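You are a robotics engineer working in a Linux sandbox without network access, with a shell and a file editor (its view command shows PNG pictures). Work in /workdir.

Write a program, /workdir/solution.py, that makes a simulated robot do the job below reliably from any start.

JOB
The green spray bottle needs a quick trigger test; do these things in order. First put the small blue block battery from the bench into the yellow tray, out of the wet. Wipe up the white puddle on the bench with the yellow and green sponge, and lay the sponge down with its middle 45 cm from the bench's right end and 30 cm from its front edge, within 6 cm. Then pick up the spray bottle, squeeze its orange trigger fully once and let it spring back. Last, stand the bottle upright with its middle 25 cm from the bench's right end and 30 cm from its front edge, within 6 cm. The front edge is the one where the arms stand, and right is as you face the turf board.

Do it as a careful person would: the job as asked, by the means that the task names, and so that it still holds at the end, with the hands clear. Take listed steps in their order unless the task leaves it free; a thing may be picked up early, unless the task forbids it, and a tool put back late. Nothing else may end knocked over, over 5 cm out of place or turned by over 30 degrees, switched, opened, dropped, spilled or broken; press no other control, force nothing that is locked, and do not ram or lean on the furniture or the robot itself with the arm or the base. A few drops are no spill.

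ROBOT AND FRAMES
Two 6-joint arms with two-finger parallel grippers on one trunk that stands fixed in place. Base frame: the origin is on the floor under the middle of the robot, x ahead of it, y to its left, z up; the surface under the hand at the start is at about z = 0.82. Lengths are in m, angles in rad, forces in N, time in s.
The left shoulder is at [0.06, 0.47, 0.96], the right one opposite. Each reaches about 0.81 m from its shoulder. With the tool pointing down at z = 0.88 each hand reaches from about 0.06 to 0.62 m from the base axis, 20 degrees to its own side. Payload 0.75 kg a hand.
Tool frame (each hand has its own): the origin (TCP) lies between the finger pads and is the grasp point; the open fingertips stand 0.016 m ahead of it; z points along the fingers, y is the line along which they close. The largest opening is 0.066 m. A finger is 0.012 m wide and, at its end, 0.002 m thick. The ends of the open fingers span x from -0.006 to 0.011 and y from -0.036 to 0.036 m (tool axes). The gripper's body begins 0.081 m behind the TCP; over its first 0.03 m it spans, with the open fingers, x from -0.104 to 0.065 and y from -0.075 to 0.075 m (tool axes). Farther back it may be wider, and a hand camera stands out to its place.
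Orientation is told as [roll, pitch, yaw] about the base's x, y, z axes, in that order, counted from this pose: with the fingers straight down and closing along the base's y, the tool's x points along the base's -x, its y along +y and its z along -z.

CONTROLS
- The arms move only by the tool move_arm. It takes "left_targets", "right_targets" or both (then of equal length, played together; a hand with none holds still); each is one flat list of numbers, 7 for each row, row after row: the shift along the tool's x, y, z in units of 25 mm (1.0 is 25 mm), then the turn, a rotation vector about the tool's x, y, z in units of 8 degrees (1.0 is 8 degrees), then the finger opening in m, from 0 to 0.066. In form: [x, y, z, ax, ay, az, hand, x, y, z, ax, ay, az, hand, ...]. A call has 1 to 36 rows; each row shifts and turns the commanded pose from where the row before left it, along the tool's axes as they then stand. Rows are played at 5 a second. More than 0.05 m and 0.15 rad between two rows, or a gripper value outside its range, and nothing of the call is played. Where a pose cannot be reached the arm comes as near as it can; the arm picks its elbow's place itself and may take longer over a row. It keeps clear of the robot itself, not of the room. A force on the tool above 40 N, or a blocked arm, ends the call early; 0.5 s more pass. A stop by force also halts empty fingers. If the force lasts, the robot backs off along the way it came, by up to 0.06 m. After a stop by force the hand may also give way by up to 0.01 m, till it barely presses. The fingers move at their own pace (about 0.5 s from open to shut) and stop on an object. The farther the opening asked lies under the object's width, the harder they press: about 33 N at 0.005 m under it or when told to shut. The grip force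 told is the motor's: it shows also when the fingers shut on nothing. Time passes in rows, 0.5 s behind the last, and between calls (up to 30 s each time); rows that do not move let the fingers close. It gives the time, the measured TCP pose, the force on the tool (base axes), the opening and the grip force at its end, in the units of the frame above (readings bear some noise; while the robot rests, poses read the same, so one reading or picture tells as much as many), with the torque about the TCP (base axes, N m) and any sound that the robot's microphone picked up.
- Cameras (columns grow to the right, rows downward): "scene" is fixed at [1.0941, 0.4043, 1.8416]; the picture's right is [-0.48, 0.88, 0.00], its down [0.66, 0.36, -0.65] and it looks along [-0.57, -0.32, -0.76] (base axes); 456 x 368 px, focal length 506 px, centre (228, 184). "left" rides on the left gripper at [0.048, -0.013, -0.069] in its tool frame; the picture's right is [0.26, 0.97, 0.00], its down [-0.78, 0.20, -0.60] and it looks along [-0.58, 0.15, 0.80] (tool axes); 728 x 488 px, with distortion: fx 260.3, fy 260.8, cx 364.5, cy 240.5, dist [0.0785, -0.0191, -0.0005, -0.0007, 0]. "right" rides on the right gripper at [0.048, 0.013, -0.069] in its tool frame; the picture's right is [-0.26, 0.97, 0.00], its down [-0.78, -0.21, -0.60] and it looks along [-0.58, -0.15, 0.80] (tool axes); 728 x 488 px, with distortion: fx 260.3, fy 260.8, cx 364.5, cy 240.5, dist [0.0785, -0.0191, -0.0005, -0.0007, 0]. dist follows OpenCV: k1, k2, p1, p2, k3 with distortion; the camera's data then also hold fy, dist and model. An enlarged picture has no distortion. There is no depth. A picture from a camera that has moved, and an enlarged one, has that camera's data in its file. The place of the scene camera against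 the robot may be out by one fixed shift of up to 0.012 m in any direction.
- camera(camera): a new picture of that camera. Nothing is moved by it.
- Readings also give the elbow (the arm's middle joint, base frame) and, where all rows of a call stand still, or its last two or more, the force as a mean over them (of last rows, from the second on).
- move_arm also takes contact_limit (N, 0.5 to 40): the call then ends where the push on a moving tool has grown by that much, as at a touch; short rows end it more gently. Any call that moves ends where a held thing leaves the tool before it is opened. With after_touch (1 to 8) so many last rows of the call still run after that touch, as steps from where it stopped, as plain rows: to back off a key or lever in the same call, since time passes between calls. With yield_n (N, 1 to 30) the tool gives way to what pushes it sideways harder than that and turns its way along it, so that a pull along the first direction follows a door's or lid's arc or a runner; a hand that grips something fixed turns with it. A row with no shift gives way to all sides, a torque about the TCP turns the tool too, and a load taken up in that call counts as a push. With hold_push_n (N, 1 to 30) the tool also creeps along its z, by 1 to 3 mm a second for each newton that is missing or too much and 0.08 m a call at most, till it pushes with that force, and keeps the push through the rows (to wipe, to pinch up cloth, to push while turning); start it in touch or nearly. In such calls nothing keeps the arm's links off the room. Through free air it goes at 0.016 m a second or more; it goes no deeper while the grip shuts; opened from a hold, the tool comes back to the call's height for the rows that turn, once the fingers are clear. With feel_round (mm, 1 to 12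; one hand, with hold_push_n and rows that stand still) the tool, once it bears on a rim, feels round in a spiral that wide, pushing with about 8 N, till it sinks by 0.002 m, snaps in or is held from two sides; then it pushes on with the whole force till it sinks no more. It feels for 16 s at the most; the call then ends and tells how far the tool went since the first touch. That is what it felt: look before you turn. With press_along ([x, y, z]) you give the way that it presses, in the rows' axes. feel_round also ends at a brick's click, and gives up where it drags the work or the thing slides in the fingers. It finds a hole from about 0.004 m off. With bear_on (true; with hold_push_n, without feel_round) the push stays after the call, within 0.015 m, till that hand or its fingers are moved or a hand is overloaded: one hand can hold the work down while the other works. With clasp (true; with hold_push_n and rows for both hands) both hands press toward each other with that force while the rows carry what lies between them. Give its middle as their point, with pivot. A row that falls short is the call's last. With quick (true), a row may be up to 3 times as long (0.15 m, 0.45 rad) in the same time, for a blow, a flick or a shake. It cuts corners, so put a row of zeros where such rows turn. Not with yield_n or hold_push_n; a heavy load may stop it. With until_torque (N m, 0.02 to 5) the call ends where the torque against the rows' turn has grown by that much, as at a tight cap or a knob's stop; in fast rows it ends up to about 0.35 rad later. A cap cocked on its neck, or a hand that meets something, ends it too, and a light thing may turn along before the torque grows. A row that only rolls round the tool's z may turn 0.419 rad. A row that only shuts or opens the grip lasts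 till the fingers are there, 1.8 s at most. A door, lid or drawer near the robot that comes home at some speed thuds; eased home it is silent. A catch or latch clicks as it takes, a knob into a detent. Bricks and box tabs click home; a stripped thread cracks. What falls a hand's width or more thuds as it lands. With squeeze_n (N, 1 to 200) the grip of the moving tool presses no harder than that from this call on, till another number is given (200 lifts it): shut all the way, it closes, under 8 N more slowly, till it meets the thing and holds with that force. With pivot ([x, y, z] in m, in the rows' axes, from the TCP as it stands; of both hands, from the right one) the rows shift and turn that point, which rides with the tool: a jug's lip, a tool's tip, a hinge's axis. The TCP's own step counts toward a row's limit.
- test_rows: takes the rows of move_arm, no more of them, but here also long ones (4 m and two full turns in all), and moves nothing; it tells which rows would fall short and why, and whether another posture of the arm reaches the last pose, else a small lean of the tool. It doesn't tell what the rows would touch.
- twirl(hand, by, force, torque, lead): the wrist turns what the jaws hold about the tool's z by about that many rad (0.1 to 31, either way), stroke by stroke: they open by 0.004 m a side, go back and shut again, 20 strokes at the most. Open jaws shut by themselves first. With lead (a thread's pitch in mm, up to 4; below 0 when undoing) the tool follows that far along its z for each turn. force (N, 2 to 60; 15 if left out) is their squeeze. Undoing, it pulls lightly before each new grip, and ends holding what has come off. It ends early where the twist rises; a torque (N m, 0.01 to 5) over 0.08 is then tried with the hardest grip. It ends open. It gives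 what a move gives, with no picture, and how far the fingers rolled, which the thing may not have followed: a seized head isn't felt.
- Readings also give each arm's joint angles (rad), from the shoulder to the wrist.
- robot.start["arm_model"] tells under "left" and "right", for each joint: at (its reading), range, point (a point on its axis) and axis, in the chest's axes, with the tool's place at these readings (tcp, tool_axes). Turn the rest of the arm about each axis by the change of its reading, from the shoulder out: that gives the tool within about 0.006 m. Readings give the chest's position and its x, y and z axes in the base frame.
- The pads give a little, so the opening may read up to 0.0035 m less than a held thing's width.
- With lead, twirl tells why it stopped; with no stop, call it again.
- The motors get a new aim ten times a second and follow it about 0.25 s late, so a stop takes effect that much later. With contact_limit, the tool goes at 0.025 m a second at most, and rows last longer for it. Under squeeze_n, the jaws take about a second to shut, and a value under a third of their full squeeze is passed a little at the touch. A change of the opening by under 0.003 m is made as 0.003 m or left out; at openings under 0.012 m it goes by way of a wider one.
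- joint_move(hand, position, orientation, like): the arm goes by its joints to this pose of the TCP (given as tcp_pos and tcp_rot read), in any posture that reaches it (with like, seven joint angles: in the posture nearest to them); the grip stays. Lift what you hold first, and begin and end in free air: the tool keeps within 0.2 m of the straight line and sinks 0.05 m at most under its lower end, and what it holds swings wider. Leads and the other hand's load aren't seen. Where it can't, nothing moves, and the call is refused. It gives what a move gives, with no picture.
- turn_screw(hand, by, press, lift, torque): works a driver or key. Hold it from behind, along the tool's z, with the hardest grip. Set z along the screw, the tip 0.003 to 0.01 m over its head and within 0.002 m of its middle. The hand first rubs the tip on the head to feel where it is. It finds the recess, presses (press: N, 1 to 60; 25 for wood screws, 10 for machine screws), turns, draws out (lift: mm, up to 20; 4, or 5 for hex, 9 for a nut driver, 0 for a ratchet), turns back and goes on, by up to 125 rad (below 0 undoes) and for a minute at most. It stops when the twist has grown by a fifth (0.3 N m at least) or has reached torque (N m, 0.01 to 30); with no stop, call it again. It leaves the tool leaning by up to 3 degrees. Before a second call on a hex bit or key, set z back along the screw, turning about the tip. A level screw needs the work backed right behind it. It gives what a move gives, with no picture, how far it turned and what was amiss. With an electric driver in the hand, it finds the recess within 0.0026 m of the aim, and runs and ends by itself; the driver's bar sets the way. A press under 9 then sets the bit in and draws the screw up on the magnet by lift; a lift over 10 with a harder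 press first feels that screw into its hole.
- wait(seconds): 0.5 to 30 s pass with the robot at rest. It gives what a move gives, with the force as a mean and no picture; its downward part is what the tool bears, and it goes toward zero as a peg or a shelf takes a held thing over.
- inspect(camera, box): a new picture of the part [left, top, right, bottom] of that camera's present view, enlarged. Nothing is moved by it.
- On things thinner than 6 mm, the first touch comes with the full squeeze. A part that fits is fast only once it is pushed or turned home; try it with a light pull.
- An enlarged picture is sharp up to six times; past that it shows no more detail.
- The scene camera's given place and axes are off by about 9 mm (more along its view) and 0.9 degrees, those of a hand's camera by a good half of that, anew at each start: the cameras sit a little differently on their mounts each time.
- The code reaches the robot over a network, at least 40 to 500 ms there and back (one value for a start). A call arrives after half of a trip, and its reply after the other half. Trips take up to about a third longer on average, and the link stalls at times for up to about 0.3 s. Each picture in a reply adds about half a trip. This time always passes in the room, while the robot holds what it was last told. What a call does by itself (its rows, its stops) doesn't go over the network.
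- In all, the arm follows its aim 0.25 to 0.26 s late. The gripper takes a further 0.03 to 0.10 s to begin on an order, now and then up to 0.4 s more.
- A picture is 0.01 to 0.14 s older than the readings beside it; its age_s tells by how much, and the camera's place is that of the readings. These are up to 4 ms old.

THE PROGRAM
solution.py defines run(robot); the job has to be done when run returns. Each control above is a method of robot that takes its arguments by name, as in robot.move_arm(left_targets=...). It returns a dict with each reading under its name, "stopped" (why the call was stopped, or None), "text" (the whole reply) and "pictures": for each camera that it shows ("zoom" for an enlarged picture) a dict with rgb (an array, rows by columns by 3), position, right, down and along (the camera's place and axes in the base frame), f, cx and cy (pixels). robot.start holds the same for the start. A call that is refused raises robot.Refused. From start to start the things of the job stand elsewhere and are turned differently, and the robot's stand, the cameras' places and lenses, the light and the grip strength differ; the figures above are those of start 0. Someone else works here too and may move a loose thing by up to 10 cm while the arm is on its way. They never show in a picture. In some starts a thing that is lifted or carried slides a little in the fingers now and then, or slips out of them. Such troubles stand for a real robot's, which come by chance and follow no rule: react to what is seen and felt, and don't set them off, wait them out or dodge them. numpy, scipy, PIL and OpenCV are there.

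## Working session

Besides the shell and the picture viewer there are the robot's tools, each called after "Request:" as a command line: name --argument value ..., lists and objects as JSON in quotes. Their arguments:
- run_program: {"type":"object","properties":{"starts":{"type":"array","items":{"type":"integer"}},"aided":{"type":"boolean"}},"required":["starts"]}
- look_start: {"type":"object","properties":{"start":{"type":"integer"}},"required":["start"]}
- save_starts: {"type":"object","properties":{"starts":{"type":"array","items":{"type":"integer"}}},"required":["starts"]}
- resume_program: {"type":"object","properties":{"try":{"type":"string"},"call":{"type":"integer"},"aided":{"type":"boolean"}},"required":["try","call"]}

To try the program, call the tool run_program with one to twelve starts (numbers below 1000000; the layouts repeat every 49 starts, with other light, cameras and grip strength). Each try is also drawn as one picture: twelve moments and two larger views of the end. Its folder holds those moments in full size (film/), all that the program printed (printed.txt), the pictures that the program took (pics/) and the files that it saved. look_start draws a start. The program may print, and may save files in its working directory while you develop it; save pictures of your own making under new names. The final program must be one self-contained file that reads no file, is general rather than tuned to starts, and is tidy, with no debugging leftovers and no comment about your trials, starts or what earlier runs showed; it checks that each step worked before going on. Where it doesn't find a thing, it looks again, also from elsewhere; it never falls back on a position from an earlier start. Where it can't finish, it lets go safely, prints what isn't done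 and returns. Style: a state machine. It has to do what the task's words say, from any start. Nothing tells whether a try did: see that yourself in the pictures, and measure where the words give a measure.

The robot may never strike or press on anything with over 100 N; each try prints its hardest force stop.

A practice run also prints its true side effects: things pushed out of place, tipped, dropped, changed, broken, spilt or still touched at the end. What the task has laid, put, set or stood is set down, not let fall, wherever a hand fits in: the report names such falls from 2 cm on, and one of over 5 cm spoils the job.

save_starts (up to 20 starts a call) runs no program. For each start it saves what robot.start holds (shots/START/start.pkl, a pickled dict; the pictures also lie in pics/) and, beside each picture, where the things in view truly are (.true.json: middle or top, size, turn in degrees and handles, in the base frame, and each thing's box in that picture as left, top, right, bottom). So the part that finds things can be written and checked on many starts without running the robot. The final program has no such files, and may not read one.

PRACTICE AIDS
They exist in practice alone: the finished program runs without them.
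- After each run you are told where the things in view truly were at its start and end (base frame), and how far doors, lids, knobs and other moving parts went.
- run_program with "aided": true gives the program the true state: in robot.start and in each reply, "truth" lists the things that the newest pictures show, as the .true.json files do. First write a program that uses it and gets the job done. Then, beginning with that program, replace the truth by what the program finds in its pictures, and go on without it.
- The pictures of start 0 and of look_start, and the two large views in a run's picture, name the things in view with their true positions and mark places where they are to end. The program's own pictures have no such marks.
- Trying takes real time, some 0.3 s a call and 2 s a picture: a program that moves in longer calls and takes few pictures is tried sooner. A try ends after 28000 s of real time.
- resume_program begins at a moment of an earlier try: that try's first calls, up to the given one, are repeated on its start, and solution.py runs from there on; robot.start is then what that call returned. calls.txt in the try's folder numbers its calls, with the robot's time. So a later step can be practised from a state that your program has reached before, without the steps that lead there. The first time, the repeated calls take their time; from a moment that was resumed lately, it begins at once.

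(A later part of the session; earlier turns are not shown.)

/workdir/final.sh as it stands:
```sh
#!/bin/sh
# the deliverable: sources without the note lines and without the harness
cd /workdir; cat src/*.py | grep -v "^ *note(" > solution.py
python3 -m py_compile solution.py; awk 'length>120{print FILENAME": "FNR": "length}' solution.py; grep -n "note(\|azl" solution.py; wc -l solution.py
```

```bash
cd /workdir; ./final.sh; python3 lint.py; cat runs/029_start5/printed.txt | head -60; ls runs/029_start5; cat sm.sh
```

```text
1886 solution.py
undefined set()
raise_bottle: the right arm stopped in row 5 (right hand): the held thing left the tool; the commanded pose is now the measured one
pick_fallen: the right arm stopped in row 8 (right hand): the force on the tool passed its limit at 53 N (the readings are from after the stop); the commanded pose is now the measured one
pick_fallen: the right arm stopped in row 2 (right hand): the force on the tool passed its limit at 40 N (the readings are from after the stop); the commanded pose is now the measured one
pick_fallen: the right arm stopped in row 9 (right hand): the force on the tool passed its limit at 61 N (the readings are from after the stop); the commanded pose is now the measured one
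pick_fallen: the right arm stopped in row 8 (right hand): the force on the tool passed its limit at 40 N (the readings are from after the stop); the commanded pose is now the measured one
pick_fallen: the right arm stopped in row 8 (right hand): the force on the tool passed its limit at 49 N (the readings are from after the stop); the commanded pose is now the measured one
calls.txt
film
film.png
log.txt
pics
printed.txt
rec.pkl
solution.py
#!/bin/sh
# short log of runs: sm.sh RUNPREFIX [pattern]
for d in /workdir/runs/$1*; do echo "== $(basename $d)"; grep -E "${2:-^(survey|SETBACK|.* plan|still|sponge entry|cpu)|heard|left the|stopped}" $d/log.txt | cut -c1-${3:-210}; grep -v "^[a-z_]*: " $d/printed.txt | tail -12; done
```

```bash
cd /workdir; cat src/10_geometry.py src/20_shapes.py src/40_arm.py
```

```text
from collections import Counter, namedtuple
from contextlib import suppress
from functools import partial
from itertools import product

import cv2
import numpy as np
from scipy.spatial import KDTree
from scipy.spatial.transform import Rotation

BENCH_Z = 0.82
UP = np.array([0.0, 0.0, 1.0])
TOOL_DOWN = np.diag([-1.0, 1.0, -1.0])
OPEN = 0.066


class Setback(Exception):
    """A step did not go as planned."""


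# ---------------------------------------------------------------- geometry

def turn(vector):
    """Rotation matrix of a rotation vector."""
    return cv2.Rodrigues(np.asarray(vector, float).reshape(3, 1))[0]


def turn_z(angle):
    return turn([0.0, 0.0, angle])


def turn_vector(matrix):
    return Rotation.from_matrix(matrix).as_rotvec()


def wrap(angle, period=2 * np.pi):
    return (angle + period / 2) % period - period / 2


def cross(a, b):
    return np.array([a[1] * b[2] - a[2] * b[1], a[2] * b[0] - a[0] * b[2], a[0] * b[1] - a[1] * b[0]])


def heading(angle):
    return np.array([np.cos(angle), np.sin(angle), 0.0])


def tool_axes(azimuth, lean):
    """Fingers down, their tips swung out toward azimuth by lean; the jaws close across."""
    return turn_z(azimuth) @ turn([0.0, -lean, 0.0]) @ TOOL_DOWN


class Pose:
    """A place p and axes R."""

    def __init__(self, p, R):
        self.p, self.R = np.array(p, float), np.array(R, float)

    @staticmethod
    def on_bench(x, y, yaw):
        return Pose([x, y, BENCH_Z], turn_z(yaw))

    def __mul__(self, other):
        return Pose(self.p + self.R @ other.p, self.R @ other.R)

    def __call__(self, points):
        return np.asarray(points) @ self.R.T + self.p

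    def inverse(self):
        return Pose(-self.R.T @ self.p, self.R.T)

    def shifted(self, shift):
        return Pose(self.p + shift, self.R)

    def backed(self, distance):
        """This pose drawn back along its own z."""
        return self.shifted(-distance * self.R[:, 2])

    def raised(self, height):
        return self.shifted(height * UP)

    def above(self, distance):
        """This pose drawn back halfway between its own z and the vertical."""
        way = UP - self.R[:, 2]
        return self.shifted(distance * way / np.linalg.norm(way))

    def moved(self, values):
        """This pose shifted along the bench and turned about the vertical."""
        return Pose(self.p + [values[0], values[1], 0.0], turn_z(values[2]) @ self.R)

    def toward(self, other, share):
        return Pose(self.p + share * (other.p - self.p),
                    self.R @ turn(share * turn_vector(self.R.T @ other.R)))

    def angle_to(self, other):
        return float(np.linalg.norm(turn_vector(self.R.T @ other.R)))

    @property
    def yaw(self):
        return float(np.arctan2(self.R[1, 0], self.R[0, 0]))

    @property
    def azimuth(self):
        """The turn about the vertical, told from where the y axis points."""
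        return float(np.arctan2(-self.R[0, 1], self.R[1, 1]))


WORLD = Pose(np.zeros(3), np.eye(3))


def nudged(pose, values):
    """A pose shifted by the first three values and turned about its place by the last three."""
    return Pose(pose.p + values[:3], turn(values[3:6]) @ pose.R)


def gap(to, start):
    """The six values by which one pose has to be nudged to reach another."""
    return np.concatenate([to.p - start.p, turn_vector(to.R @ start.R.T)])


def box(x, y, z):
    return np.array([[a, b, c] for a in x for b in y for c in z], float)


def lattice(x, y, z, step=0.02):
    """Points that fill a box."""
    return box(*(np.linspace(low, high, int(np.ceil((high - low) / step)) + 1) for low, high in (x, y, z)))


def rounded(length, width, radius, heights, steps=5):
    """Corners of a rectangle with round corners at each of the heights."""
    angles = np.linspace(0, np.pi / 2, steps)
    quarter = [(length / 2 - radius * (1 - np.cos(a)), width / 2 - radius * (1 - np.sin(a))) for a in angles]
    return np.array([[sx * x, sy * y, z] for x, y in quarter for sx in (1, -1) for sy in (1, -1) for z in heights])


def oval(length, width, heights, power=2.0, steps=20):
    angles = np.linspace(0, 2 * np.pi, steps, endpoint=False)
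    c, s = np.cos(angles), np.sin(angles)
    x = length / 2 * np.sign(c) * np.abs(c) ** (2 / power)
    y = width / 2 * np.sign(s) * np.abs(s) ** (2 / power)
    return np.array([[a, b, z] for a, b in zip(x, y) for z in heights])


def slab(profile, width):
    """An (x, z) outline drawn out along y."""
    return np.array([[x, y, z] for x, z in profile for y in (-width / 2, width / 2)])


# ---------------------------------------------------------------- shapes
# A shape is a list of convex parts (colour, corners). Its origin is on the bench under its middle.

BATTERY = [('print', box((-0.0223, 0.0223), (-0.013, 0.013), (0.0, 0.017)))]
TRAY = [('yellow', box((-0.075, 0.075), (-0.06, 0.06), (0.0, 0.04)))]
SPONGE = [('yellow', rounded(0.0945, 0.064, 0.0085, (0.002, 0.025))),
          ('green', rounded(0.0945, 0.064, 0.0085, (0.026, 0.0315)))]
# The bottle's x runs from its neck toward the nozzle.
BOTTLE = [('green', np.vstack([oval(0.0816, 0.051, (0.003, 0.079), 2.6), oval(0.072, 0.0475, (0.091,), 2.4),
                               oval(0.0256, 0.0256, (0.138,))])),
          ('green', oval(0.027, 0.027, (0.135, 0.162))),
          ('orange', oval(0.033, 0.033, (0.162, 0.181))),
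          ('orange', oval(0.0217, 0.0217, (0.181, 0.1945))),
          ('orange', slab([(0.0395, 0.202), (0.0317, 0.200), (0.0424, 0.1735), (0.0472, 0.1735)], 0.0128)),
          ('orange', slab([(0.0472, 0.1735), (0.0424, 0.1735), (0.0396, 0.1555), (0.0438, 0.1555)], 0.0128)),
          ('white', slab([(0.044, 0.225), (-0.0233, 0.2215), (-0.030, 0.217), (-0.035, 0.205), (-0.018, 0.192),
                          (0.012, 0.1945), (0.044, 0.204)], 0.023)),
          ('white', slab([(-0.035, 0.205), (-0.040, 0.186), (-0.034, 0.1805), (-0.018, 0.192)], 0.023)),
          ('orange', box((0.045, 0.058), (-0.0075, 0.0075), (0.207, 0.222)))]

# Fallen over, it rests on its shoulder and its head, which then points along x.
FALL = np.radians(95.7)
FALLEN = {f'bottle on its {side} side': Pose([-0.055, 0.0, 0.0333], turn([0.0, FALL, 0.0]) @ turn_z(angle))
          for side, angle in (('right', -np.pi / 2), ('left', np.pi / 2))}
FALLEN_NECK = np.array([0.096, 0.0, 0.0185])
POSTURES = {'bottle', *FALLEN}

# The colour to look for, the height and the size of that colour's patch, the turn after which the thing looks
# the same, the point by which it is held, and the score below which it may have been mistaken for another thing.
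Kind = namedtuple('Kind', 'shape colour height size period handle doubtful')
KINDS = {'battery': Kind(BATTERY, 'blue', 0.012, 0.03, np.pi, (0.0, 0.0, 0.008), 0),
         'tray': Kind(TRAY, 'yellow', 0.02, 0.125, np.pi, None, 0),
         'sponge': Kind(SPONGE, 'green', 0.03, 0.072, np.pi, (0.0, 0.0, 0.016), 0),
         'bottle': Kind(BOTTLE, 'green', 0.07, 0.08, 2 * np.pi, (0.0, 0.0, 0.2), 3),
         **{name: Kind([(colour, pose(corners)) for colour, corners in BOTTLE], 'green', 0.04, 0.085, 2 * np.pi,
                       FALLEN_NECK, 7) for name, pose in FALLEN.items()}}

# A finger, in the tool's frame, with its pad at y = 0.
BLADE = np.vstack([box((-0.0025, 0.0074), (0.0001, 0.0019), (0.0176,)), box((-0.0211, 0.0217), (0.0052,), (-0.035,)),
                   box((-0.02, 0.0181), (0.0249,), (-0.035,))])
FINGER_ROOT = np.vstack([BLADE[4:], box((-0.028, 0.028), (0.006, 0.027), (-0.046, -0.058)),
                         box((-0.02, 0.02), (0.008, 0.027), (-0.078,))])


def fingers(opening, parts=(BLADE, FINGER_ROOT)):
    """The two fingers as a shape in the tool's frame."""
    return [('dark', (part + [0, opening / 2, 0]) * [1, side, 1]) for side in (1, -1) for part in parts]


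FINGERTIP = np.array([0.0074, 0.0, 0.0176])
GRIPPER_BODY = np.vstack([lattice((-0.033, 0.033), (-0.075, 0.075), (-0.1, -0.078), 0.023),
                          lattice((-0.11, -0.05), (-0.025, 0.025), (-0.14, -0.085), 0.028),
                          lattice((0.045, 0.068), (-0.03, 0.03), (-0.095, -0.068), 0.028)])


def finger_points(opening):
    """Points along the edges of both fingers."""
    blade = [BLADE[tip] + share * (BLADE[root] - BLADE[tip])
             for tip, root in ((0, 4), (2, 5), (1, 6), (3, 7)) for share in (0.0, 0.25, 0.5, 0.75)]
    return np.vstack([corners for _, corners in fingers(opening, (np.array(blade), FINGER_ROOT))])


# ---------------------------------------------------------------- arms

class Linkage:
    """The reach of one arm: where its elbow and wrist lie for a pose of the tool."""

    def __init__(self, model, chest):
        points = chest(model['point'])
        self.shoulder = points[1]
        self.upper = np.linalg.norm(points[3] - points[1])
        self.fore = np.linalg.norm(points[5] - points[3])
        self.hand = np.linalg.norm(chest(model['tcp']) - points[5])
        self.range = np.array(model['range'])
        self.most_stretch = 0.965
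        self.joints = list(zip(points, np.array(model['axis']) @ chest.R.T, model['at']))

    def jacobian(self, angles, point):
        """How a point of the tool shifts and turns with each of the six joints that move."""
        frame, columns = WORLD, []
        for (pivot, axis, zero), angle in zip(self.joints, angles):
            pivot, axis = frame(pivot), frame.R @ axis
            columns.append(np.concatenate([cross(axis, point - pivot), axis]))
            rotation = turn(axis * (angle - zero))
            frame = Pose(pivot - rotation @ pivot, rotation) * frame
        return np.delete(columns, 2, axis=0).T

    def bearing(self, point):
        return float(np.arctan2(point[1] - self.shoulder[1], point[0] - self.shoulder[0]))

    def stretch(self, pose):
        """How straight the arm is, from 0 to 1."""
        return float(np.linalg.norm(pose.backed(self.hand).p - self.shoulder) / (self.upper + self.fore))

    def solve(self, pose):
        """Elbow, wrist, and the wrist's twist, bend and roll."""
        y, z = pose.R[:, 1], pose.R[:, 2]
        wrist = pose.p - self.hand * z
        span = wrist - self.shoulder
        length = np.linalg.norm(span)
        out = heading(self.bearing(wrist))
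        cosine = (self.upper ** 2 + length ** 2 - self.fore ** 2) / (2 * self.upper * length)
        rise = np.arctan2(span[2], span @ out) + np.arccos(np.clip(cosine, -1, 1))
        elbow = self.shoulder + self.upper * (np.cos(rise) * out + np.sin(rise) * UP)
        forearm = (wrist - elbow) / np.linalg.norm(wrist - elbow)
        side = np.array([-out[1], out[0], 0.0])
        below = cross(side, forearm)
        sign = 1.0 if z @ below >= 0 else -1.0
        bend = sign * np.arccos(np.clip(z @ forearm, -1, 1))
        twist = np.arctan2(sign * (z @ side), sign * (z @ below))
        hinge = np.cos(twist) * side - np.sin(twist) * below
        roll = np.arctan2(cross(hinge, y) @ z, hinge @ y)
        return elbow, wrist, twist, bend, roll

    def slack(self, pose):
        """How far the pose lies within reach, roughly in metres; below zero it is out of reach."""
        _, wrist, _, bend, roll = self.solve(pose)
        return min((self.most_stretch - self.stretch(pose)) * (self.upper + self.fore),
                   np.linalg.norm((wrist - self.shoulder)[:2]) - 0.12,
                   0.2 * (self.range[5, 1] - 0.04 - bend), 0.2 * (abs(bend) - 0.2),
                   0.2 * (self.range[6, 1] - 0.06 - abs(roll)))

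    def smooth(self, poses):
        """Whether the wrist stays bent down and rolls without a jump along these poses."""
        bends, rolls = np.array([self.solve(pose)[3:] for pose in poses]).T
        return bends.min() > 0 and np.abs(np.diff(rolls)).max() < 1.5

    def between(self, start, end):
        """The way from one pose to another as a function of 0..1; the wrist turns the way its range allows."""
        swing = wrap(end.azimuth - start.azimuth)
        rolled = self.solve(end)[4] - self.solve(start)[4]
        if abs(rolled + swing - wrap(self.bearing(end.p) - self.bearing(start.p))) > np.pi:
            swing -= np.sign(swing) * 2 * np.pi
        rest = turn_vector((turn_z(swing) @ start.R).T @ end.R)
        angle = abs(swing) + np.linalg.norm(rest)
        return (lambda share: Pose(start.p + share * (end.p - start.p),
                                   turn_z(share * swing) @ start.R @ turn(share * rest))), angle


class Hand:
    """One hand: what it was told, what it reads, and by how much it truly lies off its readings."""

    def __init__(self, robot, side):
        self.robot, self.side, self.twin = robot, side, None
        chest = Pose(robot.start['chest position'], np.array(robot.start['chest axes']).T)
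        self.linkage = Linkage(robot.start['arm_model'][side], chest)
        self.reply = robot.start
        self.aim = self.read
        self.opening = OPEN
        view = View(robot.start['pictures'][side])
        self.mount, self.mount_found, self.wood = self.read.inverse() * view.camera, False, view.wood
        self.error = np.zeros(6)
        self.aim_known = True
        self.mishaps = []
        self.clicks = 0
        # By how much each joint's aim has to lead it against friction, going down and going up in angle.
        self.lead = np.array([[-0.0025, -0.018, -0.011, -0.004, -0.006, -0.003],
                              [0.003, 0.015, 0.004, 0.003, 0.002, 0.003]])

    @property
    def read(self):
        rot = Rotation.from_euler('xyz', self.reply[self.side + '_tcp_rot']).as_matrix()
        return Pose(self.reply[self.side + '_tcp_pos'], rot @ TOOL_DOWN)

    @property
    def width(self):
        return float(self.reply[self.side + '_grip_width'])

    @property
    def holding(self):
        return self.width > 0.01 and self.reply[self.side + '_gripper_force'] > 1.5

    @property
    def pose(self):
        """The best guess at the tool's true pose."""
        return nudged(self.read, self.error)

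    def as_read(self, pose):
        return nudged(pose, -self.error)

    def blocks(self):
        """This gripper and its forearm as obstacles for the other arm."""
        elbow, wrist = self.linkage.solve(self.read)[:2]
        return [block(self.pose, (-0.1, -0.075, -self.linkage.hand), (0.065, 0.075, -0.075))] + [
            block(WORLD, point - 0.04, point + 0.04) for point in np.linspace(wrist, elbow, 4)]

    def play(self, aims):
        """Plays one row for each aim, and goes on after a stop that was a false alarm."""
        alarms = 0
        while aims:
            batch, rows = aims[:36], []
            for last, aim in zip([self.aim] + batch, batch):
                step = last.inverse() * aim
                rows += [*(step.p / 0.025), *(turn_vector(step.R) / np.radians(8)), self.opening]
            reply = self.robot.move_arm(**{self.side + '_targets': [float(x) for x in rows]})
            stopped, played = self._arrived(reply, batch[-1]), len(batch)
            if stopped:
                alarms += 1
                if alarms > 8 or not self._false_alarm(stopped):
                    raise Setback(f'the {self.side} arm {stopped}')
                nearest = np.argmin([np.linalg.norm(aim.p - self.aim.p) for aim in batch])
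                played = min(nearest + 2, len(batch))
            aims = (self.steps(self.aim, aims[played - 1], 0.02) if stopped else []) + aims[played:]

    def _arrived(self, reply, aim):
        """Takes over a reply; gives why the arm was stopped, if it was."""
        self.reply = self.twin.reply = reply
        self.aim = aim
        self.clicks += 'heard: click' in reply['text']
        for hand in (self, self.twin):
            if reply['stopped'] or f'{hand.side} hand out of reach' in reply['text']:
                hand.aim, hand.aim_known = hand.read, False
        return reply['stopped']

    def _false_alarm(self, stopped):
        """Near its full stretch the arm's own friction reads as a large force, and foam may seem to slip."""
        if 'left the tool' in stopped:
            return self.holding
        return 'force' in stopped and self.linkage.stretch(self.read) > 0.935

    def steps(self, start, end, pace):
        way, angle = self.linkage.between(start, end)
        count = max(1, int(np.ceil(max(np.linalg.norm(end.p - start.p) / pace, angle / min(0.13, 8 * pace)))))
        return [way((k + 1) / count) for k in range(count)]

    def move(self, *poses, pace=0.03):
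        """Goes through the poses; pace is the length of a row."""
        aims = [self.aim]
        for pose in poses:
            aims += self.steps(aims[-1], self.as_read(pose), pace)
        self.play(aims[1:])

    def swing(self, pose):
        """Goes to a pose by the joints, which lets the wrist pass through its straight position."""
        wanted = self.as_read(pose)
        like = list(self.reply[self.side + '_joint angles'][:4]) + list(self.linkage.solve(wanted)[2:])
        reply = self.robot.joint_move(
            hand=self.side, position=wanted.p.tolist(), like=[float(angle) for angle in like],
            orientation=Rotation.from_matrix(wanted.R @ TOOL_DOWN).as_euler('xyz').tolist())
        self.aim_known = True
        if self._arrived(reply, wanted):
            raise Setback(f"the {self.side} arm {reply['stopped']}")

    def creep(self, pose, pace=0.005, floor=-np.inf):
        """Goes a short way exactly, each joint aiming ahead by its friction; above the floor that is learnt anew."""
        wanted, read = self.as_read(pose), self.read
        jacobian = self.linkage.jacobian(self.reply[self.side + '_joint angles'], read.p)
        inverse = np.linalg.pinv(jacobian, 0.004)
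        travel, lag = inverse @ gap(wanted, read), inverse @ gap(self.aim, read)
        way = (travel > 0).astype(int)
        lead = self.lead.copy()
        lead[:, 1] -= 0.15 * max(0.0, np.linalg.norm((read.p - self.linkage.shoulder)[:2]) - 0.3) ** 2
        ahead = jacobian @ np.where(np.abs(travel) > 0.001, lead[way, range(6)], np.clip(lag, *lead))
        aims = [read] + self.steps(read, wanted, pace)
        aims.insert(-1, aims[-2].toward(aims[-1], 0.7))
        aims = [nudged(aim, ahead) for aim in aims]
        self.play(self.steps(self.aim, aims[0], 0.04) + aims[1:])
        if self.pose.p[2] > floor:
            moved, lag = inverse @ gap(self.read, read), inverse @ gap(self.aim, self.read)
            for k in np.flatnonzero(np.abs(travel) > 0.002):
                stuck = moved[k] / travel[k] < 0.3
                miss = np.clip(lag[k] + stuck * 0.004 * np.sign(travel[k]) - lead[way[k], k], -0.016, 0.016)
                self.lead[:, k] += miss * np.where(np.arange(2) == way[k], 0.55, 0.0 if stuck else 0.25)

    def settle(self, pose, tolerance=0.0013, pace=0.005, floor=-np.inf):
        for _ in range(3):
            self.creep(pose, pace, floor)
            if np.abs(self.pose.p - pose.p).max() < tolerance:
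                break

    def touch_down(self, pose):
        """Lowers what is held onto what lies under it, expected at pose, till the hand no longer follows its aim."""
        self.settle(pose.raised(0.015), 0.003, 0.008, pose.p[2] + 0.009)
        self.creep(pose.raised(0.006), 0.004, np.inf)
        for height in np.arange(-0.001, -0.035, -0.007):
            before = self.pose.p[2]
            self.creep(pose.raised(height), 0.004, np.inf)
            if before - self.pose.p[2] < 0.004 and self.pose.p[2] - pose.p[2] - height > 0.004:
                self.play([self.aim.raised(0.005)])
                return
        raise Setback('nothing was felt under the hand')

    def rub(self, start, end, press):
        """Slides what is held along the bench, with the aim so far under it that the arm presses lightly."""
        count = int(np.linalg.norm(end.p - start.p) / 0.035) + 1
        for share in np.arange(1, count + 1) / count:
            self.creep(start.toward(end, share).raised(-press), 0.008, end.p[2] + 0.005)
            note('stroke', 1000*(self.pose.p - start.toward(end, share).p))

    def grip(self, opening):
        self.opening = float(np.clip(opening, 0.0, OPEN))
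        self.play([self.aim] * 3)

    def look(self):
        """A new view from this hand's camera, with the fingers masked out."""
        view = View(self.robot.camera(camera=self.side)['pictures'][self.side], self.wood)
        if not self.mount_found:
            self._find_mount(view)
        view.tool, view.mount = self.pose, self.mount
        view.hide(fingers(self.width), self.mount.inverse(), 3)
        return view

    def _find_mount(self, view):
        """Sees from the fingers' outlines where the camera truly sits on the hand."""
        given, seen = self.mount, view.seen
        view.hide(fingers(self.width, [FINGER_ROOT]), given.inverse(), 30)
        fit = fit_edges(view, fingers(self.width, [BLADE]), lambda values: nudged(given, values).inverse(),
                        [0.005] * 6, (35, 25, 16, 10, 6, 4, 4))
        view.seen = seen
        if fit.share > 0.7 and len(fit.edges[0]) > 100:
            self.mount, self.mount_found = nudged(given, fit.values), True
```

```bash
cd /workdir; cat src/50_plan.py src/55_bench.py src/57_grasps.py
```

```text
# ---------------------------------------------------------------- planning

def block(pose, low, high):
    """An obstacle: a box between two corners in a pose's frame."""
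    low, high = np.array(low, float), np.array(high, float)
    return pose((low + high) / 2), pose.R, (high - low) / 2


def blocks_of(shape, pose):
    return [block(pose, corners.min(axis=0), corners.max(axis=0)) for _, corners in shape]


def points_of(shape):
    return np.vstack([lattice(*zip(corners.min(axis=0), corners.max(axis=0)), 0.035) for _, corners in shape])


def distance(points, blocks):
    """From each point to the nearest block; below zero inside one."""
    middles, axes, halves = (np.array(column) for column in zip(*blocks))
    outside = np.abs((points - middles[:, None]) @ axes) - halves[:, None]
    return (np.linalg.norm(np.maximum(outside, 0), axis=2) + np.minimum(outside.max(axis=2), 0)).min(axis=0)


Choice = namedtuple('Choice', 'cost result')


def cheapest(choices):
    return min(filter(None, choices), key=lambda choice: choice.cost, default=None)


def both(first, second):
    """The cost of two steps together, if both are possible."""
    return first and second and Choice(first.cost + second.cost, first.result)


class Planner:
    """Finds poses and ways at which one arm, with what it holds, is within reach and clear of the blocks."""

    def __init__(self, hand, blocks, opening, load=()):
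        self.hand, self.blocks = hand, blocks
        self.points = np.vstack([GRIPPER_BODY, finger_points(opening), np.reshape(load, (-1, 3))])

    def room(self, pose):
        """The least clearance at a pose; too little reach counts as too little clearance."""
        linkage, read = self.hand.linkage, self.hand.as_read(pose)
        reach = 3 * linkage.slack(read) + 0.012
        if reach < -0.03:
            return reach
        elbow, wrist = linkage.solve(read)[:2]
        arm = np.vstack([np.linspace(pose([0, 0, -0.13]), pose([0, 0, -linkage.hand]), 3),
                         np.linspace(wrist, elbow, 7)])
        points = pose(self.points)
        gaps = distance(np.vstack([arm, points]), self.blocks)
        return min(reach, gaps[:len(arm)].min() - 0.052, gaps[len(arm):].min(),
                   points[:len(GRIPPER_BODY), 2].min() - BENCH_Z)

    def best(self, options, margin=0.012, ample=0.03, then=None):
        """Of the options (cost, poses, result), the cheapest Choice at whose poses there is room, or None.

        Each millimetre short of ample room adds one to the cost, and a stretched arm adds to it. With then,
        which plans the step that follows from a result, that step has to be possible too, and its cost is added.
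        Half of the margin is a reserve for after the grasp, when the grip may prove other than planned.
        """
        choices = []
        if self.hand.holding:
            margin /= 2
        for cost, poses, result in sorted(options, key=lambda option: option[0]):
            if not then and any(choice.cost <= cost for choice in choices):
                break
            room = ample
            for pose in poses:
                room = min(room, self.room(pose)) if room >= margin else room
            if room >= margin:
                stretch = max(0.9, *map(self.hand.linkage.stretch, poses))
                choices.append(Choice(cost + 1000 * (ample - room) + 15000 * (stretch - 0.9) ** 2, result))
        if then:
            firsts, choices = sorted(choices, key=lambda choice: choice.cost), []
            for first in firsts:
                if len(choices) > 9 or any(choice.cost <= first.cost for choice in choices):
                    break
                later = then(first.result)
                choices += [Choice(first.cost + later.cost, first.result)] if later else []
        return cheapest(choices)

    def spare(self, path, ends, enough):
        """By how much a path has more room than it needs; near its ends it may have as little as they do."""
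        least = np.inf
        for start, end in zip(path, path[1:]):
            way, angle = self.hand.linkage.between(start, end)
            count = int(max(np.linalg.norm(end.p - start.p) / 0.02, angle / 0.12)) + 1
            for share in np.arange(1, count + 1) / count:
                pose = way(share)
                need = min(0.028, *(room - 0.002 + 0.2 * np.linalg.norm(pose.p - at.p) for at, room in ends))
                least = min(least, self.room(pose) - need)
                if least < enough:
                    return least
        return least

    def route(self, goal):
        """The poses of a short way from where the hand is to the goal."""
        start = self.hand.pose
        paths = [[]]
        for height in (0.03, 0.06, 0.1, 0.15, 0.22):
            level = max(start.p[2], goal.p[2]) + height - 0.03
            firsts = (start.raised(height), start.above(height), start.raised(level - start.p[2]))
            lasts = (goal.raised(height), goal.above(height), goal.raised(level - goal.p[2]))
            paths += [[pose] for pose in firsts + lasts] + [list(pair) for pair in zip(firsts, lasts)]
        way, random = self.hand.linkage.between(start, goal)[0], np.random.default_rng(0)
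        for _ in range(150):
            via = way(random.uniform()).shifted(random.uniform([-0.2, -0.2, 0.0], [0.1, 0.2, 0.2]) * random.uniform())
            paths += [[via], [start.above(0.06), via, goal.above(0.06)]]
        paths = [[start] + path + [goal] for path in paths]
        paths.sort(key=lambda path: np.linalg.norm(np.diff([pose.p for pose in path], axis=0), axis=1).sum())
        ends = [(pose, self.room(pose)) for pose in (start, goal)]
        best, most = None, -0.016
        for path in paths:
            spare = self.spare(path, ends, most)
            if spare > most:
                best, most = path[1:], spare
            if most >= 0:
                break
        if best is None:
            raise Setback(f'the {self.hand.side} arm has no free way')
        return best

    def go(self, goal, pace=0.03):
        self.hand.move(*self.route(goal), pace=pace)


# ---------------------------------------------------------------- the bench

# Where the middles have to end: so far from the bench's front edge and so far from its right end.
GOALS = {'sponge': (0.30, 0.45), 'bottle': (0.30, 0.25)}
TRAY_FLOOR = 0.003
TRAY_WALLS = [('yellow', box(x, y, (0.0, 0.04)) * [side, side, 1]) for side in (1, -1)
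              for x, y in (((0.072, 0.075), (-0.06, 0.06)), ((-0.075, 0.075), (0.057, 0.06)))]
TRAY_GRID = level_grid((-0.074, 0.075), (-0.06, 0.061), 0.002, 0.011)


def patches(mask, least):
    """The masks of the connected patches with at least so many cells, the largest first."""
    _, labels, stats, _ = cv2.connectedComponentsWithStats(mask.astype(np.uint8))
    areas = stats[1:, cv2.CC_STAT_AREA]
    return [labels == k + 1 for k in np.argsort(-areas) if areas[k] >= least]


class Bench:
    """What has been seen of the bench: its edges, the things on it, the puddle and the room in the tray."""

    def __init__(self):
        self.things = {}
        self.front = self.right = self.wet = self.tray_room = None
        self.dry = False

    def goal(self, name):
        return np.array([self.front, self.right]) + GOALS[name]

    @property
    def aside(self):
        """The spot at which the bottle is out of the way."""
        return np.array([self.front + 0.17, self.right + 0.11])

    @property
    def posture(self):
        """The name under which the bottle has been found, or None."""
        return next((name for name in self.things if name in POSTURES), None)

    def missing(self, names):
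        return set(names) - set(self.things) - (POSTURES if self.posture else set())

    def off_goal(self, name):
        return float(np.linalg.norm(self.things[name].p[:2] - self.goal(name)))

    def blocks(self, without=()):
        """The obstacles; beyond the strip where the job's things lie, the bench counts as crowded."""
        found = [block(WORLD, (0.74, -1, 0), (1.5, 1, 2))]
        if self.front is None or 'tray' not in self.things:
            found.append(block(WORLD, (0.15, -1, 0), (1.5, 1, BENCH_Z + 0.17)))
        else:
            back = max(self.front + 0.4, self.things.get('battery', WORLD).p[0] + 0.055,
                       *(self.things.get(name, WORLD)(FALLEN_NECK)[0] + 0.035 for name in FALLEN))
            left = self.things['tray'].p[1]
            found = [block(WORLD, (self.front + 0.55, -1, 0), (1.5, 1, 2)),
                     block(WORLD, (back, -1, 0), (1.5, 1, BENCH_Z + 0.135)),
                     block(WORLD, (self.front, left + 0.24, 0), (1.5, 1, BENCH_Z + 0.17))]
        if not POSTURES & {*self.things, *without}:
            found.append(block(WORLD, (0.15, -0.6, 0), (1.5, 0.08, BENCH_Z + 0.228)))
        for name, pose in self.things.items():
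            if name not in without:
                found += blocks_of(TRAY_WALLS if name == 'tray' else KINDS[name].shape, pose)
        return found

    def update(self, things, views):
        """Takes over what a survey has found, and seeks the edges and the puddle as long as they are unknown."""
        if 'tray' in things and 'tray' in self.things:
            turned = things['tray'].yaw - self.things['tray'].yaw
            things['tray'] = things['tray'].moved([0, 0, wrap(turned, np.pi) - turned])
        self.things = things
        if self.front is None:
            grid = level_grid((0.08, 0.45), (-0.3, 0.4), 0.004)
            self.front = wood_begins(*colour_at(views, 'wood', grid, things), grid[:, 0, 0])
        if self.front is not None and self.right is None:
            grid = level_grid((self.front + 0.02, self.front + 0.35), (-0.7, -0.15), 0.004).swapaxes(0, 1)
            self.right = wood_begins(*colour_at(views, 'wood', grid, things), grid[:, 0, 1])
        if self.right is not None and self.wet is None and self.posture:
            grid = level_grid((self.front + 0.01, self.front + 0.38), (self.right + 0.02, self.right + 0.8), 0.003)
            white, weight = colour_at(views, 'white', grid, things)
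            for patch in patches((white > 0.5) & (weight > 0.1), 170)[:1]:
                self.wet = grid[patch]

    def still_wet(self, views):
        """The white points on and close round the puddle's place, or None if the views do not show that place."""
        grid = level_grid(*zip(self.wet.min(axis=0)[:2] - 0.03, self.wet.max(axis=0)[:2] + 0.03), 0.003)
        off = KDTree(self.wet).query(grid)[0]
        white, weight = colour_at(views, 'white', grid, self.things)
        if np.mean(weight[off < 0.005] > 0.1) < 0.9:
            return None
        return grid[sum(patches((white > 0.5) & (weight > 0.1) & (off < 0.025), 6), np.zeros(off.shape, bool))]

    def map_tray(self, views):
        """Notes for each point of the tray's floor how far off the nearest fitting lies."""
        yellow, weight = colour_at(views, 'yellow', self.things['tray'](TRAY_GRID), {})
        taken = (yellow < 0.5) | (weight < 0.05)
        self.tray_room = 0.002 * cv2.distanceTransform((~taken).astype(np.uint8), cv2.DIST_L2, 5)

    def room_in_tray(self, points):
        """The room at points that are given in the tray's frame."""
        cells = (points[..., 1::-1] - TRAY_GRID[0, 0, 1::-1]) / 0.002
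        return sample(self.tray_room, cells)

    def battery_in_tray(self, views):
        points = self.things['tray'](TRAY_GRID[2:-2, 2:-2]) + 0.009 * UP
        blue, white = (colour_at(views, colour, points, {})[0] for colour in ('blue', 'white'))
        return any((blue[patch] > 0.5).sum() > 15 for patch in patches(blue + white > 0.5, 100))


# ---------------------------------------------------------------- grasps
# A grip is the tool's pose in the frame of the thing that it holds.

def battery_grips(azimuths):
    """(cost, grip) of the ways to pinch the battery with the fingertips just above the bench."""
    for azimuth, skew, lean, height in product(azimuths, range(-24, 25, 8), range(0, 60, 5), (0.004, 0.008)):
        axes = tool_axes(np.radians(azimuth + skew), np.radians(lean))
        place = -axes @ [0.0025, 0.0, 0.011]
        place[2] = height - (axes @ FINGERTIP)[2]
        cost = 0.6 * abs(skew) + 0.04 * skew ** 2 + 0.2 * abs(lean - 15) + 0.8 * max(0, lean - 25)
        yield cost + 8000 * (height - 0.004), Pose(place, axes)


def battery_stations(grip):
    """The way in to a grip, with the battery in the camera's sight."""
    return [grip.raised(0.025).backed(0.07), grip.above(0.03)]


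def battery_width(grip):
    """How far the jaws stay apart in a grip."""
    skew = abs(wrap(grip.azimuth, np.pi / 2))
    return (0.0255 if abs(grip.R[1, 1]) > 0.7 else 0.0455) / np.cos(skew) + 0.008 * skew


def sponge_entry(azimuth, lean, side):
    """The tool's poses on the way round the sponge, which is as wide as the open jaws.

    Rolled a little, the hand sets one finger against the sponge's side and then swings the other down.
    """
    axes = tool_axes(azimuth, lean)
    across = side * axes[:, 1]

    def entry(roll, out, height):
        rolled = turn(cross(across, UP) * np.radians(roll)) @ axes
        tip = height * UP - across * (OPEN / 2 + out)
        return Pose(tip - rolled @ (FINGERTIP - [0, side * OPEN / 2, 0]), rolled)

    ways_in = ((0.06, 0.06), (0.046, 0.02), (0.038, 0.0), (0.027, 0.0))
    return [entry(8, 0.004, height).backed(back) for height, back in ways_in] + [
        entry(8, -0.003, 0.027), entry(7, -0.005, 0.015), entry(0, -0.005, 0.01)]


def bottle_grips(skews):
    """(cost, grip) of the ways to hold the bottle by the sides of its head, clear of the trigger."""
    for azimuth, skew, lean in product((0, 180), skews, range(-30, 50, 10)):
        grip = Pose([0.0, 0.0, 0.199], tool_axes(np.radians(azimuth + skew), np.radians(lean))).backed(0.008)
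        yield 0.1 * azimuth + 3 * abs(skew) + 0.3 * abs(lean - 30 * np.cos(np.radians(azimuth))), grip


def neck_grips():
    """(cost, grip) of the ways to pinch the fallen bottle's neck with the fingertips just above the bench."""
    for azimuth, lean, roll in product((0, np.pi), range(-50, 40, 10), range(-20, 21, 10)):
        axes = turn([np.radians(roll), 0.0, 0.0]) @ turn([0.0, np.radians(lean), 0.0]) @ tool_axes(azimuth, 0.0)
        grip = Pose(FALLEN_NECK, axes)
        back = (grip(finger_points(NECK_OPENING))[:, 2].min() - 0.003) / axes[2, 2]
        if back < 0.0125:
            yield 0.3 * abs(lean) + 2 * max(0, abs(lean) - 30) + abs(roll), grip.backed(back)


NECK_OPENING = 0.046

# The other hand comes in from the side: one finger before the trigger's tip, one behind the neck.
# It enters a little low, since the collar is nearly as wide as the open jaws allow.
PINCH = Pose([0.016, 0.0, 0.1605], tool_axes(-np.pi / 2, np.pi / 2)).backed(0.004)
PINCH_ENTRY = PINCH.raised(-0.005)
SQUEEZE_LIFT = 0.06


def squared(grip):
    """A grip after the jaws have turned the thing till its sides lie flat on them."""
    across = grip.R[:, 1]
    nearest = np.argmax(np.abs(across))
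    return Pose(grip.p, turn(cross(across, np.sign(across[nearest]) * np.eye(3)[nearest])) @ grip.R)


def load_of(name, grip):
    """Points of a held thing in the tool's frame."""
    return grip.inverse()(points_of(KINDS[name].shape))


def resting(name, pose, level):
    """A pose raised or lowered till the thing's lowest corner is at a level."""
    return pose.raised(level - min(pose(corners)[:, 2].min() for _, corners in KINDS[name].shape))


def strain(hand, pose):
    """The cost of a wrist that is turned away from the line of the arm, and of a pose like one that has failed."""
    repeats = sum(np.linalg.norm(pose.p - other.p) < 0.15 and np.trace(pose.R.T @ other.R) > 2.95
                  for other in hand.mishaps)
    return 4 * wrap(pose.azimuth - hand.linkage.bearing(pose.p)) ** 2 + 20 * repeats


def spots_near(point, reach, step):
    """(cost, x, y) of the spots round a point; each millimetre off it costs one."""
    offsets = np.arange(-reach, reach + step / 2, step)
    return [(1000 * np.hypot(x, y), point[0] + x, point[1] + y)
            for x, y in product(offsets, offsets) if np.hypot(x, y) < reach + 0.001]


def plan_battery(bench, hand, then):
    """The grip for picking the battery up that also serves the step which then(grip) plans, or None."""
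    battery, choices = bench.things['battery'], []
    for extra, azimuths, opening in ((0, (0, 180), 0.05), (25, (90, -90), OPEN)):
        options = [(extra + cost + strain(hand, battery * grip),
                    [battery * grip, battery * grip.raised(0.03), battery * battery_stations(grip)[0]], grip)
                   for cost, grip in battery_grips(azimuths)]
        choices.append(Planner(hand, bench.blocks(['battery']), opening).best(options, 0.004, then=then))
    return cheapest(choices)


def tray_stations(pose):
    """The way in to a pose in the tray; from the first two poses the camera sees the tray past the battery."""
    return [pose.backed(0.13), pose.above(0.085), pose.raised(0.045)]


def plan_tray(bench, hand, grip):
    """The tool's pose, in the tray's frame, at which the battery lies among the fittings and the jaws can open."""
    tray, width, options = bench.things['tray'], battery_width(grip), []
    tips = grip(finger_points(width + 0.01))
    footprint = np.vstack([lattice((-0.024, 0.024), (-0.013, 0.013), (0, 0), 0.007), tips[tips[:, 2] < 0.022]])
    spots = level_grid((-0.036, 0.037), (-0.027, 0.028), 0.003, 0.0).reshape(-1, 3)
    lean = np.arccos(-grip.R[2, 2])
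    for yaw in np.radians(np.arange(0, 360, 15)):
        room = bench.room_in_tray(spots[:, None] + footprint @ turn_z(yaw).T)
        costs = (5000 * np.maximum(0.007 - room.min(axis=1), 0) + 300 * np.mean(room < 0.002, axis=1)
                 + 200 * np.linalg.norm(spots, axis=1))
        for k, tilt in product(np.argsort(costs)[:40:4], np.radians([0, 10, 20, 30])):
            if tilt < lean + 0.1:
                battery = Pose(spots[k], turn_z(yaw) @ turn(tilt * grip.R[:, 1]))
                pose = resting('battery', battery.shifted(battery.R @ UP * -0.008), TRAY_FLOOR) * grip
                options.append((costs[k] + 40 * tilt + 80 * tilt ** 2 + strain(hand, tray * pose),
                                [tray * station for station in [pose] + tray_stations(pose)], pose))
    planner = Planner(hand, bench.blocks(['battery']), width + 0.01, load_of('battery', grip))
    return planner.best(options, 0.007, 0.018)


def plan_placing(bench, hand, name, grip, spots, turn_cost=lambda yaw: 0.0):
    """The pose in which a held thing is best set down at one of the spots, or None; it is kept out of the wet."""
    options = []
    for (cost, x, y), yaw in product(spots, np.radians(np.arange(-180, 180, 15))):
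        thing = Pose.on_bench(x, y, yaw)
        tool = thing * grip
        if x > bench.front + 0.06 and y > bench.right + 0.06:
            poses = [tool, tool.raised(0.04), tool.raised(0.02).backed(0.06)]
            options.append((cost + strain(hand, tool) + turn_cost(yaw), poses, thing))
    blocks = bench.blocks([name]) + blocks_of(TRAY, bench.things['tray'])
    if not bench.dry:
        blocks.append(block(WORLD, bench.wet.min(axis=0), bench.wet.max(axis=0)))
    return Planner(hand, blocks, OPEN, load_of(name, grip)).best(options)


def plan_goal(bench, hand, name, grip):
    return plan_placing(bench, hand, name, grip, spots_near(bench.goal(name), 0.03, 0.015))


def plan_strokes(bench, hand, grip):
    """The sponge's poses along strokes that come in from dry bench and pass over all that is wet, or None."""
    options = []
    for yaw, margin in product(np.radians(np.arange(-180, 180, 10)), (0.02, 0.012, 0.005, -0.002)):
        frame = Pose(bench.wet.mean(axis=0), turn_z(yaw))
        wet = frame.inverse()(bench.wet)[:, :2]
        hull = cv2.convexHull(wet.astype(np.float32))[:, 0]
        inset = np.array([0.045, 0.03]) - margin
        angles = np.radians(np.arange(0, 360, 45))
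        loop = []
        for way in np.column_stack([np.cos(angles), np.sin(angles)]):
            corner = inset * np.sign(np.round(way, 3)) * (0.85 if abs(way[0] * way[1]) > 0.1 else 1.0)
            loop.append(way * max(0.004, (hull @ way).max() - corner @ way))
        for first in range(0, 8, 2):
            lead_in = loop[first] + 0.055 * loop[first] / np.linalg.norm(loop[first])
            path = [lead_in] + list(np.roll(loop, 4 - first, axis=0)) + [loop[first - 4], loop[first]]
            poses = [frame * Pose([*point, 0.0], np.eye(3)) for point in path]
            overhang = max(0.0, bench.front + 0.045 - poses[0].p[0])
            cost = 1500 * (0.02 - margin) + 1000 * overhang + 5 * (first % 4 == 0) + strain(hand, frame * grip)
            options.append((cost, [pose * grip for pose in poses[:9] + [poses[0].raised(0.05)]], poses))
    return Planner(hand, bench.blocks(['sponge']), 0.046, load_of('sponge', grip)).best(options, 0.004, 0.025)


def plan_sponge(bench, hand, then):
    """The entry for picking the sponge up that also serves the steps which then(grip) plans, or None."""
    sponge, options = bench.things['sponge'], []
    for azimuth, lean, side in product((0, np.pi), np.radians(np.arange(15, 45, 5)), (1, -1)):
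        entry = sponge_entry(azimuth, lean, side)
        poses = [sponge * pose for pose in entry]
        options.append((60 * abs(lean - np.radians(28)) + strain(hand, poses[0]), poses, entry))
    return Planner(hand, bench.blocks(['sponge']), OPEN).best(options, 0.006, then=lambda entry: then(entry[-1]))


def plan_squeeze(bench, holder, pincher, grip):
    """The pose in which the lifted bottle is held out to the other hand, its nozzle toward the turf, or None."""
    options = []
    reach = Planner(pincher, bench.blocks(['bottle']), OPEN)
    for (cost, x, y), yaw in product(spots_near((0.37, -0.12), 0.06, 0.03), np.radians([20, 10, 30, 0])):
        bottle = Pose.on_bench(x, y, yaw).raised(SQUEEZE_LIFT)
        if min(reach.room((bottle * PINCH).backed(back)) for back in (0.0, 0.14)) > 0.025:
            cost = 0.2 * cost + 30 * abs(yaw - np.radians(20)) + 1000 * max(0.0, bench.front + 0.09 - x)
            options.append((cost, [bottle * grip, bottle.raised(0.025 - SQUEEZE_LIFT) * grip], bottle))
    return Planner(holder, bench.blocks(['bottle']), 0.024, load_of('bottle', grip)).best(options)


def plan_bottle(bench, hand, then, skews=(0,)):
    """The grip for picking the bottle up that also serves the steps which then(grip) plans, or None."""
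    options = []
    for cost, grip in bottle_grips(skews):
        tool = bench.things['bottle'] * grip
        options.append((cost + strain(hand, tool), [tool, tool.raised(0.03), tool.backed(0.07)], grip))
    return Planner(hand, bench.blocks(['bottle']), OPEN).best(options, then=then)


def plan_aside(bench, hand, name, grip):
    """Where the bottle is out of the way, turned so that it can be taken from behind."""
    ahead = hand.linkage.bearing(bench.aside)
    spots = [(0.3 * cost, x, y) for cost, x, y in spots_near(bench.aside, 0.05, 0.025)]
    return plan_placing(bench, hand, name, grip, spots, lambda yaw: 25 * abs(wrap(yaw - ahead)))


def plan_neck(bench, hand, name, then):
    """The grip on the fallen bottle that also serves the step which then(grip) plans, or None."""
    bottle = bench.things[name]
    options = [(cost + strain(hand, bottle * grip),
                [bottle * grip, bottle * grip.raised(0.03), bottle * battery_stations(grip)[0]], grip)
               for cost, grip in neck_grips()]
    return Planner(hand, bench.blocks([name]), NECK_OPENING).best(options, 0.003, then=then)


def plan_raising(bench, hand, name, grip):
    """The poses through which the fallen bottle turns upright with its foot just over the bench, or None."""
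    start, options = bench.things.get(name) or hand.pose * grip.inverse(), []
    for (cost, x, y), swing in product(spots_near(start.p, 0.12, 0.06), np.radians([0, 45, -45, 90, -90])):
        if x > bench.front + 0.09 and y > bench.right + 0.09:
            path = [resting(name, Pose(start.p + share * np.array([x - start.p[0], y - start.p[1], 0.0]),
                                       turn_z(start.yaw + share * swing) @ turn([0.0, -share * FALL, 0.0])),
                            BENCH_Z + 0.02) for share in np.linspace(0, 1, 6)]
            poses = [pose * grip for pose in path]
            if hand.linkage.smooth(poses):
                options.append((0.2 * cost + 15 * abs(swing),
                                poses[:1:-1] + [poses[-1].raised(-0.02), poses[-1].backed(0.07)], path[1:]))
    return Planner(hand, bench.blocks([name]), NECK_OPENING, load_of(name, grip)).best(options)


def plan_relay(bench, giver, taker, name, grip):
    """Where one hand can lay a thing so that it lies nearer to the other."""
    spots = [(500 * max(0.0, np.hypot(*(spot - taker.linkage.shoulder[:2])) - 0.6), *spot)
             for spot in product(bench.front + np.arange(0.1, 0.33, 0.03), np.arange(-0.09, 0.16, 0.03))]
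    facing = taker.linkage.bearing((0.45, 0.0))
    return plan_placing(bench, giver, name, grip, spots, lambda yaw: 15 * abs(wrap(yaw - facing, np.pi)))


def plan_lookout(bench, hand, point, far):
    """A pose from which a hand's camera sees a point on the bench clear of the fingers and the bottle, or None."""
    point, options = np.array([point[0], point[1], BENCH_Z]), []
    for lean, swerve, scale in product((0, 12, 24, 36), (0, 25, -25, 50, -50), (1.0, 0.9, 1.15, 0.75, 1.3)):
        axes = tool_axes(hand.linkage.bearing(point) + np.radians(swerve), np.radians(lean))
        camera = point - scale * far * axes @ [-0.24, 0.0, 0.97]
        pose = Pose(camera - axes @ hand.mount.p, axes)
        cost = 0.5 * lean + 0.1 * abs(swerve) + 60 * abs(scale - 1)
        if 'bottle' in bench.things:
            passes = distance(np.linspace(camera, point, 15), blocks_of(BOTTLE, bench.things['bottle'])).min()
            cost += 1000 * max(0.0, 0.045 - passes)
        options.append((cost, [pose], pose))
    return Planner(hand, bench.blocks() + hand.twin.blocks(), OPEN).best(options, 0.025, 0.04)
```

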